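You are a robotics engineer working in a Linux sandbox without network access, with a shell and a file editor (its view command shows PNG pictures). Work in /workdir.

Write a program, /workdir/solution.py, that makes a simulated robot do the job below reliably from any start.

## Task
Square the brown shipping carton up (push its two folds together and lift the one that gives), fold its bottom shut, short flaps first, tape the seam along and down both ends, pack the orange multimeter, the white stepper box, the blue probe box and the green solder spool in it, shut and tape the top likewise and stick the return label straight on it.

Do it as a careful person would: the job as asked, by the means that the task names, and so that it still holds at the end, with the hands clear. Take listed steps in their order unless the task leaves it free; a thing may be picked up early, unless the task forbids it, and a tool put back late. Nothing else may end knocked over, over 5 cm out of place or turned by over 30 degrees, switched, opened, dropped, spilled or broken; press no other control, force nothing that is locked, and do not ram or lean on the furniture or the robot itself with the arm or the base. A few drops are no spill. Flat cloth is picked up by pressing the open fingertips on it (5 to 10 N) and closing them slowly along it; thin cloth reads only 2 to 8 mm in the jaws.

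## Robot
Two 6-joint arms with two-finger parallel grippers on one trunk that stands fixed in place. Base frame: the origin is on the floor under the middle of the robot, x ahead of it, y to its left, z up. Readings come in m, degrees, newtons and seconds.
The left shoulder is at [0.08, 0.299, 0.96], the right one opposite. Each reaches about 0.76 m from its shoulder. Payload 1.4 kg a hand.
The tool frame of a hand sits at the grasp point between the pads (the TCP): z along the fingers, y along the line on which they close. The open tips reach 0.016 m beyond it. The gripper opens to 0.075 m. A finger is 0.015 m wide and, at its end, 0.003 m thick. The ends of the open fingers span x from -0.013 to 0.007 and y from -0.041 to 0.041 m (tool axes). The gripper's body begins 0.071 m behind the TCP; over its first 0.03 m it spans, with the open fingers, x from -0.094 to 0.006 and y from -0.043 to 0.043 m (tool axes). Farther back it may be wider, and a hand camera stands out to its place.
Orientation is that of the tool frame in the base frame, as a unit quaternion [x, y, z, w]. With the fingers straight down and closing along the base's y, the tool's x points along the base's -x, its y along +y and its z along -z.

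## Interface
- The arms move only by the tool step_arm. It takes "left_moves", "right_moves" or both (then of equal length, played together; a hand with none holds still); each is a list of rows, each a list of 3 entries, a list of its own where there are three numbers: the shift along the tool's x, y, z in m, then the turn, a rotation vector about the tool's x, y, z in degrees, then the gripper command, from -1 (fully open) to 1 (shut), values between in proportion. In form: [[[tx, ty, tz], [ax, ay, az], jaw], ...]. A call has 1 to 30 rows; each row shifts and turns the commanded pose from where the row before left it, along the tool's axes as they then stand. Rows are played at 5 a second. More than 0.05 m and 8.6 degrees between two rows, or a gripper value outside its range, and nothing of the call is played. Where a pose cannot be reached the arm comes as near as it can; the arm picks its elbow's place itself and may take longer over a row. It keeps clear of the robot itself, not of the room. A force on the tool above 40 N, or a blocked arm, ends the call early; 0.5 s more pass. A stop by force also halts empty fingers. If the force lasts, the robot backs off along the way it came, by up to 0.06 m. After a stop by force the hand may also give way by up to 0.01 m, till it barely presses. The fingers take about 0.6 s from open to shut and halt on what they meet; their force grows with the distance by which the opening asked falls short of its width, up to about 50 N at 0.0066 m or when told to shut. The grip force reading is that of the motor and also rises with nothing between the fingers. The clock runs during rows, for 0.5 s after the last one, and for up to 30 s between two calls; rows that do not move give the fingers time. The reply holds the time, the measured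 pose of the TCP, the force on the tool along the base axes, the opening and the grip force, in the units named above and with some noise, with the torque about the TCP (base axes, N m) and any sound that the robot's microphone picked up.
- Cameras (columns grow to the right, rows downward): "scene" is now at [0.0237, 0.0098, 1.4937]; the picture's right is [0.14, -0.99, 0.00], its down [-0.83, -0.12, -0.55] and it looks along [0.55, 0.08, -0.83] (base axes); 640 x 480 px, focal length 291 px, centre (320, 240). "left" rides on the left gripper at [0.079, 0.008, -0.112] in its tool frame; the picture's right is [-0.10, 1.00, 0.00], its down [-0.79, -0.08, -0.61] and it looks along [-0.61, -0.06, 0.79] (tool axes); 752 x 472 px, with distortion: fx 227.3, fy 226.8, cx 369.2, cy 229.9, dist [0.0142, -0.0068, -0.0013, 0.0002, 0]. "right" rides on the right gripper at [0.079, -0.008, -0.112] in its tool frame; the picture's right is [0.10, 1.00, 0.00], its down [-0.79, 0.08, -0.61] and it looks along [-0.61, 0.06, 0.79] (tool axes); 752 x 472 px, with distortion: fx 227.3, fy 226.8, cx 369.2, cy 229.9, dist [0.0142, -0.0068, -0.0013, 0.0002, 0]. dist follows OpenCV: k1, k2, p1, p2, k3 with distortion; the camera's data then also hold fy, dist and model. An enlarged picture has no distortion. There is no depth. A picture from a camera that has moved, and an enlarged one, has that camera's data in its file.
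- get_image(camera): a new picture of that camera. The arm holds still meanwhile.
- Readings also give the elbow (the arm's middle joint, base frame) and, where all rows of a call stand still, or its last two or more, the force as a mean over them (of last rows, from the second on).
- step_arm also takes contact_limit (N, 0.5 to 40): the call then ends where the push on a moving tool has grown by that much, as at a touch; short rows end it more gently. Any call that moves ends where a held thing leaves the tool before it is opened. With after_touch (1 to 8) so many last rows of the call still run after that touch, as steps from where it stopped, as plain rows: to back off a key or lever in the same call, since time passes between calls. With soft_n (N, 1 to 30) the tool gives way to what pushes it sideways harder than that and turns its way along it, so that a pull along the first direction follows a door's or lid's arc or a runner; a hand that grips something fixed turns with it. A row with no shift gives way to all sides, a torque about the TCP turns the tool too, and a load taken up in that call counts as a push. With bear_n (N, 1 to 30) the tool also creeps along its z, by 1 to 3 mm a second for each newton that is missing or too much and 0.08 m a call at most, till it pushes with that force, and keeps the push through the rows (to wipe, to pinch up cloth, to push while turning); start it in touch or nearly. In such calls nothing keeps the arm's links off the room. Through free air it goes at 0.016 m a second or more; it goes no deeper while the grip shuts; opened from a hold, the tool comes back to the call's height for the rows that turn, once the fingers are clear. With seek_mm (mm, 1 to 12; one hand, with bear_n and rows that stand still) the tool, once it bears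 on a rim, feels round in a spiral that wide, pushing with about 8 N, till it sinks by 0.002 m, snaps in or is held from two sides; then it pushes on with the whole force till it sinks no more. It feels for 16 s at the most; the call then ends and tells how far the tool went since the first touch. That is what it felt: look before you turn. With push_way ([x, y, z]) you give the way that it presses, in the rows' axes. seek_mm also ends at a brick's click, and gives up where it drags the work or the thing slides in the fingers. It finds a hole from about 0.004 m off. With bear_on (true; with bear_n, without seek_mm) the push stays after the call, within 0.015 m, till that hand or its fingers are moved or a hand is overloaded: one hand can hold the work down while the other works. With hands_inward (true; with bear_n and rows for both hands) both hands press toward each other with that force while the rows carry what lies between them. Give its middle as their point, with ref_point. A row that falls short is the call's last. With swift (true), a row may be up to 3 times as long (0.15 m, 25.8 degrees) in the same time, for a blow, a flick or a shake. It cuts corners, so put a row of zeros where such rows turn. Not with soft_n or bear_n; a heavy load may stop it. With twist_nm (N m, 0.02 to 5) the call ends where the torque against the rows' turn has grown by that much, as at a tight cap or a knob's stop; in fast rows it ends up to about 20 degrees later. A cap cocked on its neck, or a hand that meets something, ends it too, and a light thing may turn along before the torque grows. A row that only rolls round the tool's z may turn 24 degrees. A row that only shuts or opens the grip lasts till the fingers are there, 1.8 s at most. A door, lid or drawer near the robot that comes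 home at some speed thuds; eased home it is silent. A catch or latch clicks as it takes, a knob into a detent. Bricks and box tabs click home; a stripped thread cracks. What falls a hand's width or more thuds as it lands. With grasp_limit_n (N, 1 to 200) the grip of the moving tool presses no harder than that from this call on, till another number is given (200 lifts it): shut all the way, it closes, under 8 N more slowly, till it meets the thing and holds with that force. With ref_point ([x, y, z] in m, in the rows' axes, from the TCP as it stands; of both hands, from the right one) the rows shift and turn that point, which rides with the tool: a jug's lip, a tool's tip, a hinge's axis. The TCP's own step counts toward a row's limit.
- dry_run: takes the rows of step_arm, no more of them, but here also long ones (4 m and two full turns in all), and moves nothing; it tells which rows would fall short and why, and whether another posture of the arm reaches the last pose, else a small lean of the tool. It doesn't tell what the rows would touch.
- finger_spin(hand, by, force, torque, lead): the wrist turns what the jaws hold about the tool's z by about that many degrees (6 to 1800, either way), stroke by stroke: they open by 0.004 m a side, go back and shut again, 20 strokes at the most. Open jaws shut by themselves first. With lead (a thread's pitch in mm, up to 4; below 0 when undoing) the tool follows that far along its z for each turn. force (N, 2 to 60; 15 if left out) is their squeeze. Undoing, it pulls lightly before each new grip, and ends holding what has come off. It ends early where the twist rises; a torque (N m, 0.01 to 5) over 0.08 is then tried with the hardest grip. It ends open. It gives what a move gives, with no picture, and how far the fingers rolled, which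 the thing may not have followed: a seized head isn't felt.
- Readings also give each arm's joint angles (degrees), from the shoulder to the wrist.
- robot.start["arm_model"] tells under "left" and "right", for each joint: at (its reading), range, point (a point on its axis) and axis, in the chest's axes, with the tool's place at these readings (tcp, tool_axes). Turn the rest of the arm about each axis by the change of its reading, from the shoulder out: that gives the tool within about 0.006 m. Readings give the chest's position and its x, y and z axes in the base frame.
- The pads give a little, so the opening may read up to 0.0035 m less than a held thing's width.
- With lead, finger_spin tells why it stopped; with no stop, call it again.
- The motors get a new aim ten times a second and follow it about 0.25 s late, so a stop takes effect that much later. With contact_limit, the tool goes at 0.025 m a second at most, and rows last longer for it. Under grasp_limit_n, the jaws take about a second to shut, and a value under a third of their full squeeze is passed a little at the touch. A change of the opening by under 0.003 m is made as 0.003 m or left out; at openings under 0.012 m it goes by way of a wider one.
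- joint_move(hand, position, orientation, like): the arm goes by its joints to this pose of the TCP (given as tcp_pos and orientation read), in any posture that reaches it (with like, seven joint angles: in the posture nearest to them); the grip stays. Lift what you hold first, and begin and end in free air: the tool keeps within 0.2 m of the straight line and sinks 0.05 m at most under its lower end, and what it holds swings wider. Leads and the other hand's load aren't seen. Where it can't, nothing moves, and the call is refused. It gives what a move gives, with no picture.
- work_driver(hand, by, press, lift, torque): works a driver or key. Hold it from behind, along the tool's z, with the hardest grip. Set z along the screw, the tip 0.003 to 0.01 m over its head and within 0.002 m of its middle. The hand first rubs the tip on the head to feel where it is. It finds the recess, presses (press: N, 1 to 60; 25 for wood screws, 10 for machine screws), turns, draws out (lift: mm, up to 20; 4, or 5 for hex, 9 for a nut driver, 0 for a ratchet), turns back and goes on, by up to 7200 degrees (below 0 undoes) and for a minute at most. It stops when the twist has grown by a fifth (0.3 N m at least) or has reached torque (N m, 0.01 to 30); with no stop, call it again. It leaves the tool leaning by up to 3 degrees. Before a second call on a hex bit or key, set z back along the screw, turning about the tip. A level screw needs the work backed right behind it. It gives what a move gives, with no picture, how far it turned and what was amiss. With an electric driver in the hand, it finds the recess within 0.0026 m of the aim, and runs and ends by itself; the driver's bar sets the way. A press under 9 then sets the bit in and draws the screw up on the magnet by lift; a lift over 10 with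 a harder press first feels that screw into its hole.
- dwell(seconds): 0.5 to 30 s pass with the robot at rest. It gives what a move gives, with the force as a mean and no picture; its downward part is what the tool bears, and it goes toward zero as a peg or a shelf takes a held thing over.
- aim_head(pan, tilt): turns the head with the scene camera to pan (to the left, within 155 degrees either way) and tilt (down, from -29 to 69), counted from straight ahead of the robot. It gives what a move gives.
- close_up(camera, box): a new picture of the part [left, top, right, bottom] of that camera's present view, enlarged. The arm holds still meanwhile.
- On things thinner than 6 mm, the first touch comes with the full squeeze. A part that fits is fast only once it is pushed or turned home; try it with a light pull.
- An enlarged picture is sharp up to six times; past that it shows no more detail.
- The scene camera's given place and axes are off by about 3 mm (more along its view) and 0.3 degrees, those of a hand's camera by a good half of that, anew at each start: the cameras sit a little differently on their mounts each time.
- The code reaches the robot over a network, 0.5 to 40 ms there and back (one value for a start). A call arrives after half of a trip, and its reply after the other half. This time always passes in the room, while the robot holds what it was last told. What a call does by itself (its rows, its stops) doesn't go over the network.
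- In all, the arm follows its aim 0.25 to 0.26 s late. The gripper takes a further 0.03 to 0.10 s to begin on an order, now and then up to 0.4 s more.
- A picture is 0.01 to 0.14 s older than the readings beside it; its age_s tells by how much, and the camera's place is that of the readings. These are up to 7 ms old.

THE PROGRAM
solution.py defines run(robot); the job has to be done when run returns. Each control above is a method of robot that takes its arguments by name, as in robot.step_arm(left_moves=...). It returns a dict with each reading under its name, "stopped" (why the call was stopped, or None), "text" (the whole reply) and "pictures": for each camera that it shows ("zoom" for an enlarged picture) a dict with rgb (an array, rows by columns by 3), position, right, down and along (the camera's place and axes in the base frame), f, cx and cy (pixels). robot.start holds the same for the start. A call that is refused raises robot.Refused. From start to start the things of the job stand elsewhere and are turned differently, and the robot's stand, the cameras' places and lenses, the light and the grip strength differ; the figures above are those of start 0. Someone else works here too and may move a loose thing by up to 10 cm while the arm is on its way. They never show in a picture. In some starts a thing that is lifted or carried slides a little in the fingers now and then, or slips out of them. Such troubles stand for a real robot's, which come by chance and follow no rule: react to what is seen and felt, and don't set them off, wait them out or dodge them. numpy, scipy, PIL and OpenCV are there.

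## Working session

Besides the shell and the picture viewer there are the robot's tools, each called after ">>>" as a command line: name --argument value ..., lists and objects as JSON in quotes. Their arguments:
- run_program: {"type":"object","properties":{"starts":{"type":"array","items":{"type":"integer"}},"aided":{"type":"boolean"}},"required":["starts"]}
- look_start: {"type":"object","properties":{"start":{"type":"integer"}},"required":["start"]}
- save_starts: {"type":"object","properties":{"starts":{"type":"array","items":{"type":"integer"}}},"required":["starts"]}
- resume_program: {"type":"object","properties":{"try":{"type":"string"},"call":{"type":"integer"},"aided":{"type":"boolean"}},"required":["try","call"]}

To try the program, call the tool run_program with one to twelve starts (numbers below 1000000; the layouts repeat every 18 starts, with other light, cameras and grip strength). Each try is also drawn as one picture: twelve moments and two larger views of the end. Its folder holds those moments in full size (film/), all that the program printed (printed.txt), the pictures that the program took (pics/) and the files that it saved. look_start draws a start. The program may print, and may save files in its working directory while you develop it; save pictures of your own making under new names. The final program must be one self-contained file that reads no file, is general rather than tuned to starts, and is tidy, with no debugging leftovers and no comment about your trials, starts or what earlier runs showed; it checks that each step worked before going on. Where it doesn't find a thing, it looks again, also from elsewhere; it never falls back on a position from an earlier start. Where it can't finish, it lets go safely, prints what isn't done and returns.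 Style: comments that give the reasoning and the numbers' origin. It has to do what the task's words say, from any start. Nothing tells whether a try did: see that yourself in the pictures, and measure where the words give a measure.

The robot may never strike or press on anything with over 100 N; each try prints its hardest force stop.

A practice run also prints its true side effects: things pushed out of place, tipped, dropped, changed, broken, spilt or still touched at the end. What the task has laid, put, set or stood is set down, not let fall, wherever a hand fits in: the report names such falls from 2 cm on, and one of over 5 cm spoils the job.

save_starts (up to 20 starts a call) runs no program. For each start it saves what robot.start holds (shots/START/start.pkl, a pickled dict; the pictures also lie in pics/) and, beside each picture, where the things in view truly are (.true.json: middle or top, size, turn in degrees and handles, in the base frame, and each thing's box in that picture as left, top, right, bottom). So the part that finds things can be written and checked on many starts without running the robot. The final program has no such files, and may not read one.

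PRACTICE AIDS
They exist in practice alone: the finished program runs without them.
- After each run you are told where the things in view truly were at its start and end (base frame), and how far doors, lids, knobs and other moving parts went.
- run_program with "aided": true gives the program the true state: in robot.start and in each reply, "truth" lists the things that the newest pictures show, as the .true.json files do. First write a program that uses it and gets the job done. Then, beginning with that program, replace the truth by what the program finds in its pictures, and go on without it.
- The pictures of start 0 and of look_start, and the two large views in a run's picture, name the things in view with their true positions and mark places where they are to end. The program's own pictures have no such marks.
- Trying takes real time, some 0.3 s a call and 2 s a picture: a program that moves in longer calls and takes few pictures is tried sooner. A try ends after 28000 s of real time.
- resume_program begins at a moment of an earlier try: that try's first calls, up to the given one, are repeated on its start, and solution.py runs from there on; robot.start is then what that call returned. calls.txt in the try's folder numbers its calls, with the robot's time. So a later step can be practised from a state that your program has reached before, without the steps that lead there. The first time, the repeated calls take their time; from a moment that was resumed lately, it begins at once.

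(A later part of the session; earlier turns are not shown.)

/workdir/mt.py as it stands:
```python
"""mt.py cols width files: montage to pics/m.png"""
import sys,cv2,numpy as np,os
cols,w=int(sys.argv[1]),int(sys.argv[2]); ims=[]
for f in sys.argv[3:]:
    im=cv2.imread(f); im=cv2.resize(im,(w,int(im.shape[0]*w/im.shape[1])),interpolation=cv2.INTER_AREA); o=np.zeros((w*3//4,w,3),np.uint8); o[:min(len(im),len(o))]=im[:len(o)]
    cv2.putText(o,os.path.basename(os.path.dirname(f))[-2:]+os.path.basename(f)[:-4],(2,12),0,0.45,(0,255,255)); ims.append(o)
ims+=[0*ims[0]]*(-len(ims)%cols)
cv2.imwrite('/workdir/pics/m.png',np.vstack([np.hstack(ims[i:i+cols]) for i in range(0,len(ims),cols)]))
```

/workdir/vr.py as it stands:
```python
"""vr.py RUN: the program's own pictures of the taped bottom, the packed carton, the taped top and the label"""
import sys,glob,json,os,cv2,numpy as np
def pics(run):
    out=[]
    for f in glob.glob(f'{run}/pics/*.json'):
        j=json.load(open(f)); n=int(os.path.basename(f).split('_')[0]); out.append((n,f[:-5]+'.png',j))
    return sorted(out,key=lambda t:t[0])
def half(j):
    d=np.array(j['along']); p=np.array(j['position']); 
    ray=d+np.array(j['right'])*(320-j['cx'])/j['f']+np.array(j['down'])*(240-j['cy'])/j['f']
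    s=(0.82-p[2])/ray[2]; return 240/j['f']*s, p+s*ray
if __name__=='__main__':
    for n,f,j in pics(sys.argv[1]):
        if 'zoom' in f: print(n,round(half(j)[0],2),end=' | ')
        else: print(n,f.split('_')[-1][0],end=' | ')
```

```bash
cd /workdir; python3 vr.py runs/172_start72 | tr '|' '\n' | awk '{printf "%s:%s ", $1,$2}' | cut -c600-2500; echo; tail -75 runs/172_start72/calls.txt | awk '{printf "%s:%s:%s ", $1,$2,substr($4,1,5)}'; echo; python3 vr.py runs/172_start76 | tr '|' '\n' | awk '{printf "%s:%s ", $1,$2}' | tail -c 500; cat src/pack.py
```

```text
0.2 311:0.2 314:0.28 333:0.2 334:0.25 335:0.25 336:0.2 340:0.28 351:0.2 353:0.28 368:0.28 371:0.14 383:0.2 384:0.25 385:0.25 386:0.2 387:0.24 388:0.25 389:0.25 390:0.25 392:l 398:l 403:r 409:r 413:0.25 414:0.25 415:0.2 416:0.25 417:0.25 418:0.25 421:l 426:l 432:r 437:r 441:0.25 442:0.25 443:0.2 444:0.25 445:0.25 446:0.25 449:l 454:l 459:r 465:r 469:0.25 470:0.25 471:0.2 472:0.25 473:0.25 474:0.25 476:l 482:l 487:r 493:r : 

372:803.0:close 373:805.0:close 374:807.2:close 375:816.1:step_ 376:816.1:get_i 377:824.9:step_ 378:825.6:joint 379:837.8:step_ 380:838.9:step_ 381:838.9:get_i 382:853.6:step_ 383:854.7:step_ 384:855.4:joint 385:862.0:step_ 386:862.1:get_i 387:870.4:step_ 388:871.1:joint 389:882.8:step_ 390:883.5:step_ 391:883.5:get_i 392:897.4:step_ 393:898.1:step_ 394:898.8:joint 395:898.8:close 396:899.6:close 397:899.7:close 398:900.0:close 399:902.1:close 400:904.1:close 401:912.7:step_ 402:912.7:get_i 403:921.4:step_ 404:922.1:joint 405:934.2:step_ 406:935.3:step_ 407:935.3:get_i 408:949.8:step_ 409:950.9:step_ 410:951.6:joint 411:958.2:step_ 412:958.2:get_i 413:967.0:step_ 414:967.7:joint 415:980.1:step_ 416:980.8:step_ 417:980.8:get_i 418:994.8:step_ 419:995.5:step_ 420:996.2:joint 421:996.2:close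 422:997.1:close 423:997.1:close 424:997.5:close 425:999.5:close 426:1001.8:close 427:1010.8:step_ 428:1010.8:get_i 429:1020.3:step_ 430:1021.0:joint 431:1033.2:step_ 432:1034.3:step_ 433:1034.3:get_i 434:1049.5:step_ 435:1050.6:step_ 436:1051.3:joint 437:1058.4:step_ 438:1058.4:get_i 439:1067.1:step_ 440:1067.8:joint 441:1080.5:step_ 442:1081.2:step_ 443:1081.2:get_i 444:1095.3:step_ 445:1096.0:step_ 446:1096.7:joint 
8 359:0.14 371:0.2 372:0.25 373:0.25 374:0.2 375:0.24 376:0.24 380:r 387:r 393:0.28 399:0.14 403:r 453:0.2 454:0.25 455:0.25 456:0.2 461:0.28 475:0.2 479:0.28 496:0.19 497:0.25 498:0.25 499:0.19 502:0.26 516:0.18 517:0.25 518:0.25 520:0.16 521:0.18 524:0.25 535:0.18 542:0.18 546:l 552:l 556:0.25 572:0.25 573:0.25 574:0.16 575:0.18 581:l 585:l 589:0.25 607:0.25 608:0.25 609:0.16 610:0.18 615:l 620:l 633:l 638:l 643:0.25 658:0.25 659:0.25 660:0.16 661:0.18 664:0.25 676:0.18 684:0.18 689:r 692:r : from tape import *

# ---- Packing ---------------------------------------------------------------------------------------------------------

# Each item's place on the carton's floor (x, y), the sideways lean that keeps the hand off the flaps there, and the
# height from which it is let go so that the jaws have room to open.
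SPOTS = {"multimeter": (0.034, 0.038, 20, 0.011), "stepper box": (-0.02, 0.04, -2, 0.01),
         "probe box": (0.036, -0.062, 18, 0.013), "spool": (-0.018, -0.042, 0, 0.012)}
# The hand fits into the carton only if it holds the item leaning away from its camera by about this much.
PACKING_LEANS = (-14, -12, -17)
GRASP_DEPTH = 0.014
# The probe box is taken this far from its middle so that it can reach the carton's end.
OFF_MIDDLE = {"probe box": 0.018}


def item_grasp(item, how):
    turn, lean, side, off_middle = how
    frame = item.T @ pose(R=rot(UP, turn))
    return leaning(frame, apply(frame, (0, -off_middle, item.size[2] - GRASP_DEPTH)), lean, side)


def packing_grasps(item):
    turns = range(0, 360, item.turns or 20)
    return list(product(turns, PACKING_LEANS, (0,), (OFF_MIDDLE.get(item.name, 0),)))


def opening_for(item):
    return min(MAX_OPENING, item.size[0] + 0.02)


def lifting(T):
    return [shifted(backed(T, back), 0.008 * UP) for back in (0, 0.02, 0.04, 0.065)]


def take_item(rig, hand, name):
    """Pick the item up, with a grasp fit for packing if there is one, and tell the grasp."""
    def best_of(item, grasps):
        ways = [(0.1 * abs(how[1] - grasps[0][1]) + 0.5 * abs(how[2]) + 100 * abs(how[3]), hand,
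                 [item_grasp(item, how), *lifting(item_grasp(item, how))], how) for how in grasps]
        return best_way(rig, ways, opening_for(item), skip=(name, "table"))

    def choose(item):
        spare = 0.25 * item.size[1] * bool(item.turns)
        others = product(range(0, 360, item.turns or 20), (0, 10, 20, 30, 40, -20, -30), (0, -8, 8, -15, 15), {0, spare, -spare})
        how = best_of(item, packing_grasps(item)) or best_of(item, list(others))
        need(how, "the %s cannot be reached" % name)
        return how

    item, how = go_down_on(rig, hand, name, choose, item_grasp, opening_for(rig.world[name]))
    T = item_grasp(item, how)
    need(abs(rig.shut(hand) - item.size[0]) < 0.005, "the %s hand has missed the %s" % (hand, name))
    rig.arm[hand].hold(name, item.blocks(), T)
    rig.carried = item, how
    del rig.world[name]
    rig.move({hand: lifting(T)}, speed=0.015)
    return item, how


def still_held(rig, hand, item):
    need(abs(rig.width(hand) - item.size[0]) < 0.005, "the %s has slipped out" % item.name)


def lay_ready(rig, hand, item, how):
    """Set the item down where it can be taken again with a grasp that is fit for packing."""
    ways, others = [], on_top(rig.world)
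    for x, y, yaw in product(np.arange(0.3, 0.51, 0.025), np.arange(0.17, 0.46, 0.035), range(0, 360, 30)):
        moved = replace(item, x=x, y=SIDE[hand] * y, yaw=yaw)
        poses = [shifted(item_grasp(moved, grasp), up * UP) for grasp in (how, how[:1] + packing_grasps(item)[0][1:]) for up in (0, 0.06)]
        if on_table(rig, moved.x, moved.y, 0.04) and min(rig.arm[hand].margin(T) for T in poses) > 3 and apart(moved, others) > 0.02:
            ways.append((20 * np.hypot(moved.x - item.x, moved.y - item.y), hand, poses, moved))
    moved = best_way(rig, ways, opening_for(item), skip=("table",))
    need(moved, "there is no place to take the %s anew" % item.name)
    T = item_grasp(moved, how)
    travel(rig, hand, shifted(T, 0.05 * UP), speed=0.03)
    still_held(rig, hand, item)
    rig.reach({hand: shifted(T, 0.002 * UP)}, speed=0.015)
    rig.open(hand, item.size[0] + 0.012)
    rig.world[item.name] = moved
    rig.move({hand: backed(T, 0.06)})


def way_in(box, item, lean):
    """From high over the carton to the item's place. The hand is longer than the carton is wide and its plate is
    as wide, so it comes in lengthwise, leaning towards the robot at first to stay within the arm's reach."""
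    x, y, side, drop = SPOTS[item.name]
    end = np.sign(y)
    y -= end * OFF_MIDDLE.get(item.name, 0)
    z, over = 2 * CARD + item.size[2] - GRASP_DEPTH + drop, end * min(abs(y), 0.045)
    stations = ((0.02, over, 0.235, 32), (0.02, over, 0.18, 24), (0.015, over, 0.135, max(side, 14)),
                (0.7 * x, y, 0.085, side + 3), (x, y, z + 0.025, side), (x, y, z, side))
    frame = box.T @ pose(R=rot(UP, 90 - 90 * end))
    return [leaning(frame, apply(box.T, (x, y, z - WALL)), lean, -end * side) for x, y, z, side in stations]


def set_down(rig, hand, item, above, place, aside):
    """Lower the item and let it go. If it lands on a neighbour, it is tried a little further aside."""
    for shift in (0.0, 0.005, 0.01):
        rig.reach({hand: shifted(above, shift * aside)}, speed=0.01, turn=4)
        rig.move({hand: [shifted(place, shift * aside)] * 3}, speed=0.006)
        if rig.miss(hand)[2] < 0.009:
            break
    still_held(rig, hand, item)
    for extra in (0.01, 0.02):
        rig.open(hand, min(MAX_OPENING, item.size[0] + extra))
        rig.move({hand: shifted(above, shift * aside)}, speed=0.008)
        # A tilted item may stick between the open jaws.
        if rig.shut(hand) < 0.005:
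            return
        rig.move({hand: shifted(place, shift * aside + 0.008 * UP)}, speed=0.006)
    raise Failed("the %s sticks in the hand" % item.name)


def turn_open_carton(rig, place):
    box = see_carton(rig)
    if abs(box.yaw - place["yaw"]) > 6 or np.hypot(box.x - place["x"], box.y - place["y"]) > 0.015:
        pinch(rig, "left", lambda box: leaning(box.T, box.on_flap("near", 0, 0.048), 20), (0, 0, 0.06))
        slide(rig, "left", place)
        let_go(rig, "left", 0.06 * UP)
        park(rig, "left")
        see_carton(rig)


def shows_inside(rig, name):
    """Whether a good part of the item's colour shows in the open carton, as a hand's camera sees it from above."""
    item, box = Item(0, 0, 0, name, ITEMS[name]), see_carton(rig)
    hand = "left" if box.yaw < 0 else "right"
    travel(rig, hand, leaning(box.T @ pose(R=rot(UP, 90 - 90 * SIDE[hand])), apply(box.T, (0.02, 0, 0.13)), 0, -SIDE[hand] * 28), OPEN)
    cam = rig.look(hand)
    park(rig, hand)
    view = top_view(cam, (box.x, box.y, TABLE + 0.035), 0.14, 0.001)
    tinted = tint(rig, view, item.colour, 0.001)[painted(view, [(patch(box.T, 0.035 - WALL, 2 * HALF_W, 2 * HALF_L), 1)])]
    # The least of them, the spool's rim, has some 1000 square millimetres.
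    return np.sum(tinted > max(0, np.median(tinted)) + 0.35) > 400


def pack(rig, name):
    """Take the item with the hand on its side, and set it down in its place in the carton."""
    try:
        hand = "left" if find(rig, name).y > 0 else "right"
    except Failed:
        need(shows_inside(rig, name), "the %s is nowhere to be seen" % name)
        print("the %s has fallen into the carton" % name)
        return
    # The carton's length has to lie across the arm for the wrist to turn either way in it.
    turn_open_carton(rig, work_place(rig, -0.005, 0.015, -37.0 * SIDE[hand]))
    item, how = take_item(rig, hand, name)
    if how not in packing_grasps(item):
        lay_ready(rig, hand, item, how)
        item, how = take_item(rig, hand, name)
        need(how in packing_grasps(item), "the %s cannot be held as the carton needs it" % name)
    box = hover(rig, lambda box: {hand: (way_in(box, item, how[1])[0], 0.0)})
    path = way_in(box, item, how[1])
    still_held(rig, hand, item)
    rig.reach({hand: path[1]}, speed=0.015)
    rig.move({hand: path[2:4]}, speed=0.012, turn=4)
    set_down(rig, hand, item, *path[4:], box.way(x=np.sign(SPOTS[name][0])))
    rig.move({hand: path[-3::-1]}, speed=0.015, turn=5)
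    park(rig, hand)
```

View /workdir/runs/172_start72/film.png

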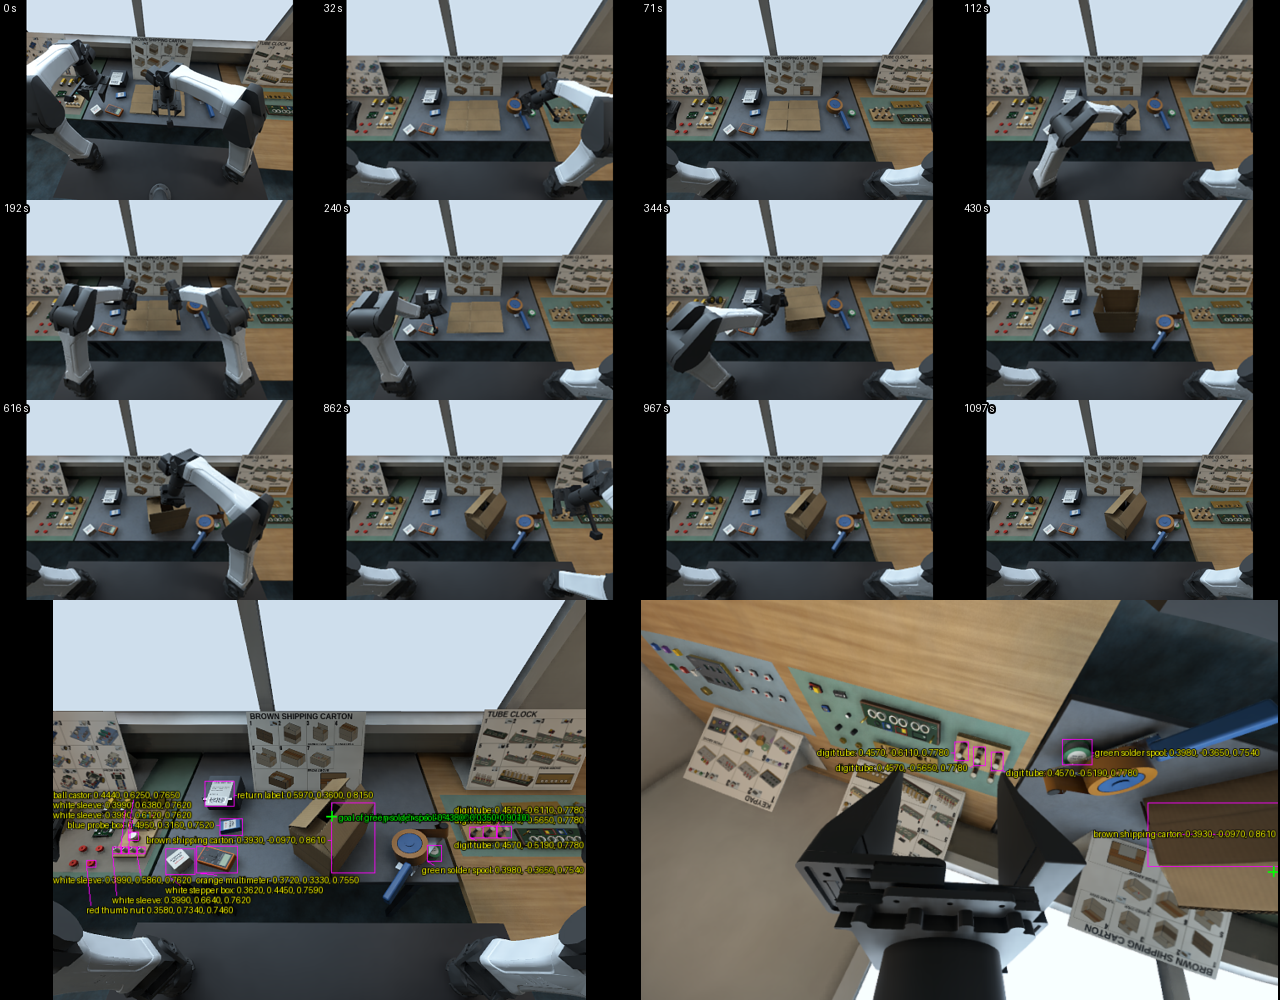

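```bash
cd /workdir && sed -n 1,150p src/find.py; grep -n "class Gun" -A48 src/things.py; P=runs/172_start72/pics; Q=runs/172_start76/pics; python3 mt.py 3 560 $P/309_zoom.png $P/385_zoom.png $P/387_zoom.png $P/390_zoom.png $P/403_right.png $P/409_right.png $Q/660_zoom.png $Q/684_zoom.png $Q/689_right.png; ls $P | grep -E "^(2[3-9]|30)._.*png" | tr '\n' ' '
```

```text
from sight import *

# ---- Finding things --------------------------------------------------------------------------------------------------

# Someone may move a thing by 0.1 m.
MOVED_BY = 0.125
# An outline that is rightly fitted agrees to 0.7 or more, a wrong one to 0.3 or less.
GOOD_MATCH = 0.55


def hidden_by_others(rig, view, name):
    large = [rig.world[thing] for thing in ("carton", "gun") if thing != name and thing in rig.world]
    return painted(view, [(block, 1) for thing in large for block in thing.blocks()])


def spot(rig, cam, name, guess, half, allowed, turn=180):
    """Look for a thing in a picture, within half (along x and y) of the guess and turned by up to turn from it.
    Gives it with the agreement of its outline."""
    free = in_view(rig, cam)

    def prepared(thing, half, scale):
        top = max(block.corners[:, 2].max() for block, _ in thing.marks())
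        view = top_view(cam, (thing.x, thing.y, min(top, TABLE + FEEDER_HEIGHT)), half, scale)
        known = carried_over(free, cam, view) > 0.99
        return view, tint(rig, view, thing.colour, scale), ~grown(~known | hidden_by_others(rig, view, name), 3)

    reach = 0.02 + max(np.linalg.norm(block.corners[:, :2] - (guess.x, guess.y), axis=1).max() for block, _ in guess.marks())
    turn = min(turn, guess.turns / 2)
    yaws = guess.yaw + np.unique(np.linspace(-turn, turn, 1 + 2 * max(6, int(turn / 9))))
    thing = search(*prepared(guess, np.add(half, reach), 0.002), guess, yaws, allowed)
    steps = dict(x=0.002, y=0.002, yaw=1.5 * bool(thing.turns))
    return refine(*prepared(thing, reach, 0.0008), thing, steps, 14, 6 if thing.colour == "card" else 3)


def near(thing):
    return lambda x, y: np.hypot(x - thing.x, y - thing.y) < MOVED_BY


def on_table(rig, x, y, margin=0.0):
    return (x > rig.table_edge + margin) & (x < 0.8) & (y > rig.table_sides[0] + margin) & (y < rig.table_sides[1] - margin)


def same_place(a, b, within=0.012, turn=6):
    return np.hypot(a.x - b.x, a.y - b.y) < within and abs(a.yaw - b.yaw) < turn


def survey_table(rig):
    """The table's colour and its edges, from the head camera's whole view."""
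    view = top_view(rig.overview, (0.45, 0, TABLE), (0.3, 0.75), 0.002)
    x, y = [view.at_height(np.outer(np.arange(count), way), TABLE)[:, axis]
            for axis, count, way in ((0, len(view.rgb), (0, 1)), (1, view.rgb.shape[1], (1, 0)))]
    # The bluer half of what lies before the robot is nearly all table.
    pixels = view.rgb[(x > 0.38) & (x < 0.62)][:, np.abs(y - 0.04) < 0.42].reshape(-1, 3)
    blueness = pixels[:, 2] / (pixels.sum(1) + 1)
    rig.grey = np.median(pixels[blueness > np.median(blueness)], axis=0)
    light = np.minimum((view.rgb / rig.grey).min(-1), 0.7)
    # The floor before the table is dark, and so are the gaps between it and the benches on either side.
    across = np.median(light[:, np.abs(y) < 0.4], axis=1)
    rig.table_edge = x[3:-3][np.argmax((across[:-6] - across[6:]) * (x[3:-3] < 0.45))]
    along = np.percentile(light[(x > rig.table_edge + 0.02) & (x < rig.table_edge + 0.35)], 75, axis=0)[None]
    gap = (closed(along, 8) - along)[0]
    rig.table_sides = [y[np.argmax(gap * (np.abs(side * y - 0.48) < 0.16))] for side in (-1, 1)]
    # The benches hold other work, up to 0.075 m high and from 0.03 m beyond the table.
    benches = [Block("bench", pose((0.7, edge + side * 0.23, TABLE)), (0.8, 0.4, 0.15)) for side, edge in zip((-1, 1), rig.table_sides)]
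    rig.world.update(table=Fixed(Block("table", pose((0.7, 0, TABLE - 0.05)), (0.9, 3.0, 0.1))), benches=Fixed(*benches))


def see_again(rig, name, cam=None):
    """Look for a thing round where it was. Tells whether it is there."""
    guess = rig.world[name]
    cam = cam or look_at(rig, guess.T[:3, 3], 0.26 if name == "gun" else 0.18)
    # The gun's handle may jut out over the table's edge.
    thing, agrees = spot(rig, cam, name, guess, MOVED_BY, lambda x, y: near(guess)(x, y) & on_table(rig, x, y, -0.2 * (name == "gun")),
                         180 if name in ITEMS else 45)
    if agrees > GOOD_MATCH:
        rig.world[name] = thing
    return agrees > GOOD_MATCH


def views_of_table(rig):
    """Pictures of the whole table, each with the point that it looks at: from the head, then from the hands."""
    for y in (0.36, -0.34, 0.02):
        yield vec(0.5, y, TABLE), look_at(rig, vec(0.48, y, TABLE), 0.28)
    for hand, y in product(HANDS, (0.36, 0.12)):
        T = tool((0.32, SIDE[hand] * y, 1.02), (0.35, 0, -1))
        if rig.arm[hand].held is None and best_way(rig, [(0, hand, [T], True)], MAX_OPENING):
            travel(rig, hand, T, OPEN)
            yield vec(0.5, SIDE[hand] * y, TABLE), rig.look(hand)
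            park(rig, hand)


def find_anywhere(rig, name, guess, allowed, turn=180):
    """The best match in the head camera's three views; the hands' cameras are tried only if there is none."""
    best = (GOOD_MATCH, None)
    for count, (centre, cam) in enumerate(views_of_table(rig)):
        thing, agrees = spot(rig, cam, name, replace(guess, x=centre[0], y=centre[1]), 0.27, allowed, turn)
        best = max(best, (agrees, thing), key=lambda pair: pair[0])
        if best[1] and count >= 2:
            park(rig, *HANDS)
            rig.world[name] = best[1]
            return best[1]
    raise Failed("the %s is not to be seen" % name)


def find(rig, name):
    """A loose thing's place from the head camera: where it was last, or else anywhere on the table."""
    if name not in rig.world or not see_again(rig, name):
        park(rig, *HANDS)
        rig.world.pop(name, None)
        guess = Item(0, 0, 0, name, ITEMS[name]) if name in ITEMS else {"gun": Gun, "feeder": Feeder}[name](0, 0, 0)
        find_anywhere(rig, name, guess, lambda x, y: on_table(rig, x, y, -0.02))
    return rig.world[name]


def look_round(rig):
    """Bring the places of the loose things up to date, as far as they are in view."""
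    for side in (1, -1):
        names = [name for name in (*ITEMS, "gun", "feeder") if name in rig.world and side * rig.world[name].y > 0]
        if names:
            cam = look_at(rig, vec(0.48, side * 0.35, TABLE), 0.28)
            for name in names:
                see_again(rig, name, cam)


def come_over(rig, hand, name, above, width):
    """Bring the open hand to the pose above(thing) and look again from there, since the thing may have been moved."""
    rig.arm[hand].push_at, unseen = TIP, None
    for _ in range(4):
        thing = rig.world[name]
        travel(rig, hand, above(thing), jaw_for(width))
        rig.settle(hand)
        # The hand's camera sees the label at too flat an angle to measure it well.
        if name == "feeder" and see_again(rig, name) or see_again(rig, name, rig.look(hand)):
            if same_place(thing, rig.world[name]):
                return rig.world[name]
        elif unseen and same_place(thing, unseen):
            return thing
        else:
            unseen = thing
            park(rig, hand)
            find(rig, name)
    raise Failed("the %s does not stay in its place" % name)


def go_down_on(rig, hand, name, choose, grasp, width):
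    """Bring the open hand down to grasp(thing, how), where how is choose(thing). Gives the thing and how."""
    def above(thing):
        chosen.append(choose(thing))
        return backed(grasp(thing, chosen[-1]), 0.06)

93:class Gun(Loose):
94-    """It lies on the flat of its roll."""
95-    height, colour, turns = 0.031, "blue", 360
96-
97-    def marks(self):
98-        return gun_marks(self.T)
99-
100-    def blocks(self):
101-        return gun_blocks(self.T)
102-
103-
104-class Leaflet(Loose):
105-    """A board that leans back by 28 degrees; its frame is in the middle of its foot."""
106-    colour, turns = "foot", 360
107-
108-    def blocks(self):
109-        return [Block("leaflet", self.T @ pose(R=rot(LEFT, 28)) @ pose((0.002, 0, 0.15)), (0.004, 0.42, 0.3)),
110-                Block("prop", self.T @ pose((0.1, 0, 0.01)), (0.19, 0.42, 0.02))]
111-
112-    def marks(self):
113-        return [(patch(self.T, 0, 0.012, 0.42), 1)]
114-
115-
116-def apart(thing, blocks):
117-    """The gap between a thing and the nearest of the blocks, from the corners of either."""
118-    def corners(blocks):
119-        return np.pad(np.vstack([block.corners for block in blocks]), ((0, 0), (0, 1)))
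120-
121-    own = thing.blocks()
122-    return min(clearance(corners(own), blocks), clearance(corners(blocks), own))
123-
124-
125-def on_top(world, *skip):
126-    """The blocks of all that stands on the table."""
127-    return [block for name, thing in world.items() if name not in ("table", *skip) for block in thing.blocks()]
231_zoom.png 232_zoom.png 233_zoom.png 241_zoom.png 245_right.png 251_right.png 267_zoom.png 268_zoom.png 269_zoom.png 271_zoom.png 284_zoom.png 287_zoom.png 298_zoom.png 300_zoom.png [ WARN:0@0.008] global loadsave.cpp:275 findDecoder imread_('runs/172_start72/pics/309_zoom.png'): can't open/read file: check file path/integrity
Traceback (most recent call last):
  File "/workdir/mt.py", line 5, in <module>
    im=cv2.imread(f); im=cv2.resize(im,(w,int(im.shape[0]*w/im.shape[1])),interpolation=cv2.INTER_AREA); o=np.zeros((w*3//4,w,3),np.uint8); o[:min(len(im),len(o))]=im[:len(o)]
                                              ^^^^^^^^
AttributeError: 'NoneType' object has no attribute 'shape'
```

View /workdir/pics/m.png

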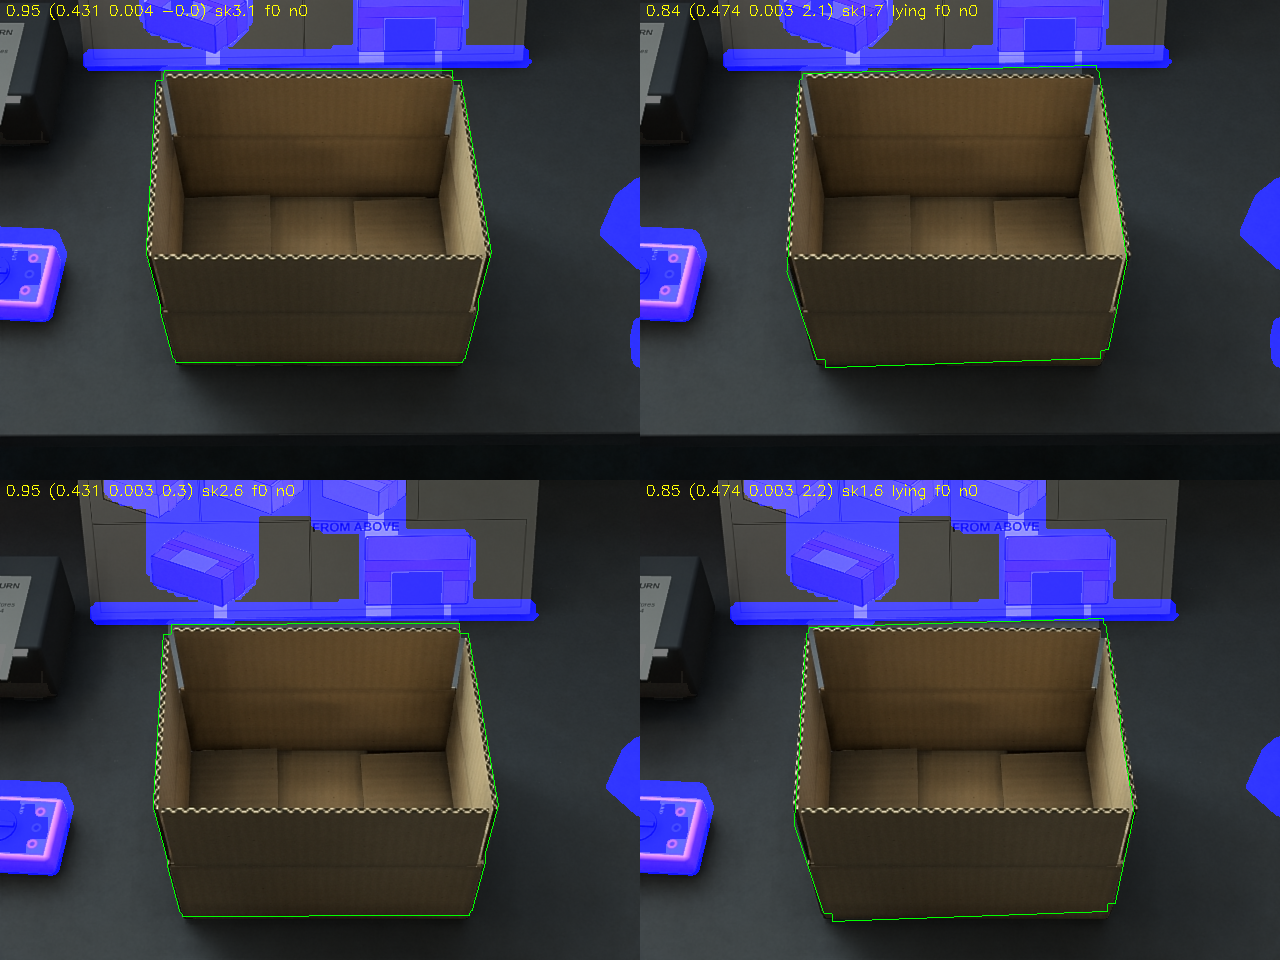

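```bash
cd /workdir && P=runs/172_start72/pics; Q=runs/172_start76/pics; python3 mt.py 3 560 $P/268_zoom.png $P/385_zoom.png $P/387_zoom.png $P/389_zoom.png $P/403_right.png $P/409_right.png $Q/660_zoom.png $Q/684_zoom.png $Q/689_right.png; grep -n "def gun_marks" -B2 -A14 src/things.py; tail -22 runs/172_start76/calls.txt | awk '{printf "%s:%s:%s ", $1,$2,substr($4,1,5)}'; grep -n "def gun_rest" -A32 src/tape.py; grep -n "def best_way" -A30 src/route.py
```

```text
86-
87-
88:def gun_marks(T):
89-    roll, handle, _ = gun_blocks(T)
90-    return [(handle, 1), (roll, 0), (patch(roll.T, 0.025, 0.073, 0.073, 0.0365), 1)]
91-
92-
93-class Gun(Loose):
94-    """It lies on the flat of its roll."""
95-    height, colour, turns = 0.031, "blue", 360
96-
97-    def marks(self):
98-        return gun_marks(self.T)
99-
100-    def blocks(self):
101-        return gun_blocks(self.T)
102-
637:1400.2:get_i 638:1402.2:step_ 639:1404.1:step_ 640:1405.8:step_ 641:1407.9:step_ 642:1409.5:step_ 643:1410.4:step_ 644:1411.3:step_ 645:1412.2:step_ 646:1413.2:step_ 647:1414.1:step_ 648:1415.0:step_ 649:1415.9:step_ 650:1416.7:step_ 651:1417.4:step_ 652:1418.1:step_ 653:1419.1:step_ 654:1419.8:step_ 655:1420.5:step_ 656:1421.3:step_ 657:1422.0:joint 658:1423.0:step_ 98:def gun_rest(rig):
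99-    """A place for the gun that is clear of all the places that the carton will take."""
100-    box = replace(rig.world["carton"], lying=False)
101-    cartons = [replace(box, **work_place(rig, 0, 0, yaw)) for yaw in (-38, 0, 20, 38, 55)] + [replace(box, **tumble_place(rig))]
102-    yaws = -100, -85, -70, -56, -46, 40, 52, 64, 76, 88
103-    guns = [(0.0, Gun(*place)) for place in product(np.arange(0.26, 0.51, 0.02), np.arange(-0.54, -0.17, 0.02), yaws)]
104-    others = on_top(rig.world, "gun", "carton") + [block for box in cartons for block in box.blocks()]
105-    gun = gun_place(rig, guns, (CARRY_GRASP, WORK_GRASP), others)
106-    need(gun, "there is no free place for the tape gun")
107-    return gun
108-
109-
110-def lay_gun_ready(rig):
111-    rest = gun_rest(rig)
112-    take_gun(rig, CARRY_GRASP)
113-    put_gun(rig, rest)
114-
115-
116-def put_gun_back(rig):
117-    """Back to where it was found, or up to 0.03 m from there if the carton now stands too near."""
118-    home = rig.gun_home
119-    guns = [(400 * np.hypot(dx, dy) + 0.3 * abs(turn), Gun(home.x + dx, home.y + dy, home.yaw + turn))
120-            for dx, dy, turn in product((0, -0.015, 0.015), (0, -0.012, -0.025), (0, -5, 5))]
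121-    gun = gun_place(rig, guns, (CARRY_GRASP,), on_top(rig.world, "gun"))
122-    need(gun, "the tape gun's place is taken")
123-    take_gun(rig, CARRY_GRASP)
124-    put_gun(rig, gun)
125-    gun = find(rig, "gun")
126-    need(np.linalg.norm(apply(gun.T, ROLL) - apply(home.T, ROLL)) < 0.045, "the tape gun is not back in its place")
127-
128-
129-def hold_flaps_astride(rig):
130-    """One left fingertip on each long flap, at the end that is taped last."""
89:def best_way(rig, ways, width=0.0, skip=(), enough=(12, 0.012)):
90-    """Of the ways (cost, hand, poses, result), the one that best keeps the joints off their limits and the arm off
91-    other things: a degree or a millimetre short of enough counts as one unit of cost. None if there is none."""
92-    rooms = {hand: Room(rig, hand, width, skip) for hand in HANDS}
93-    best = (np.inf, None)
94-    for cost, hand, poses, result in sorted(ways, key=lambda way: way[0]):
95-        if cost >= best[0]:
96-            break
97-        margin = min(rig.arm[hand].margin(T) for T in poses)
98-        cost += max(0, enough[0] - margin)
99-        if margin > 0 and cost < best[0]:
100-            gap = min(rooms[hand].gap(T) for T in poses)
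101-            cost += 1000 * max(0, enough[1] - gap)
102-            if gap > 0.002 and cost < best[0]:
103-                best = (cost, result)
104-    return best[1]
```

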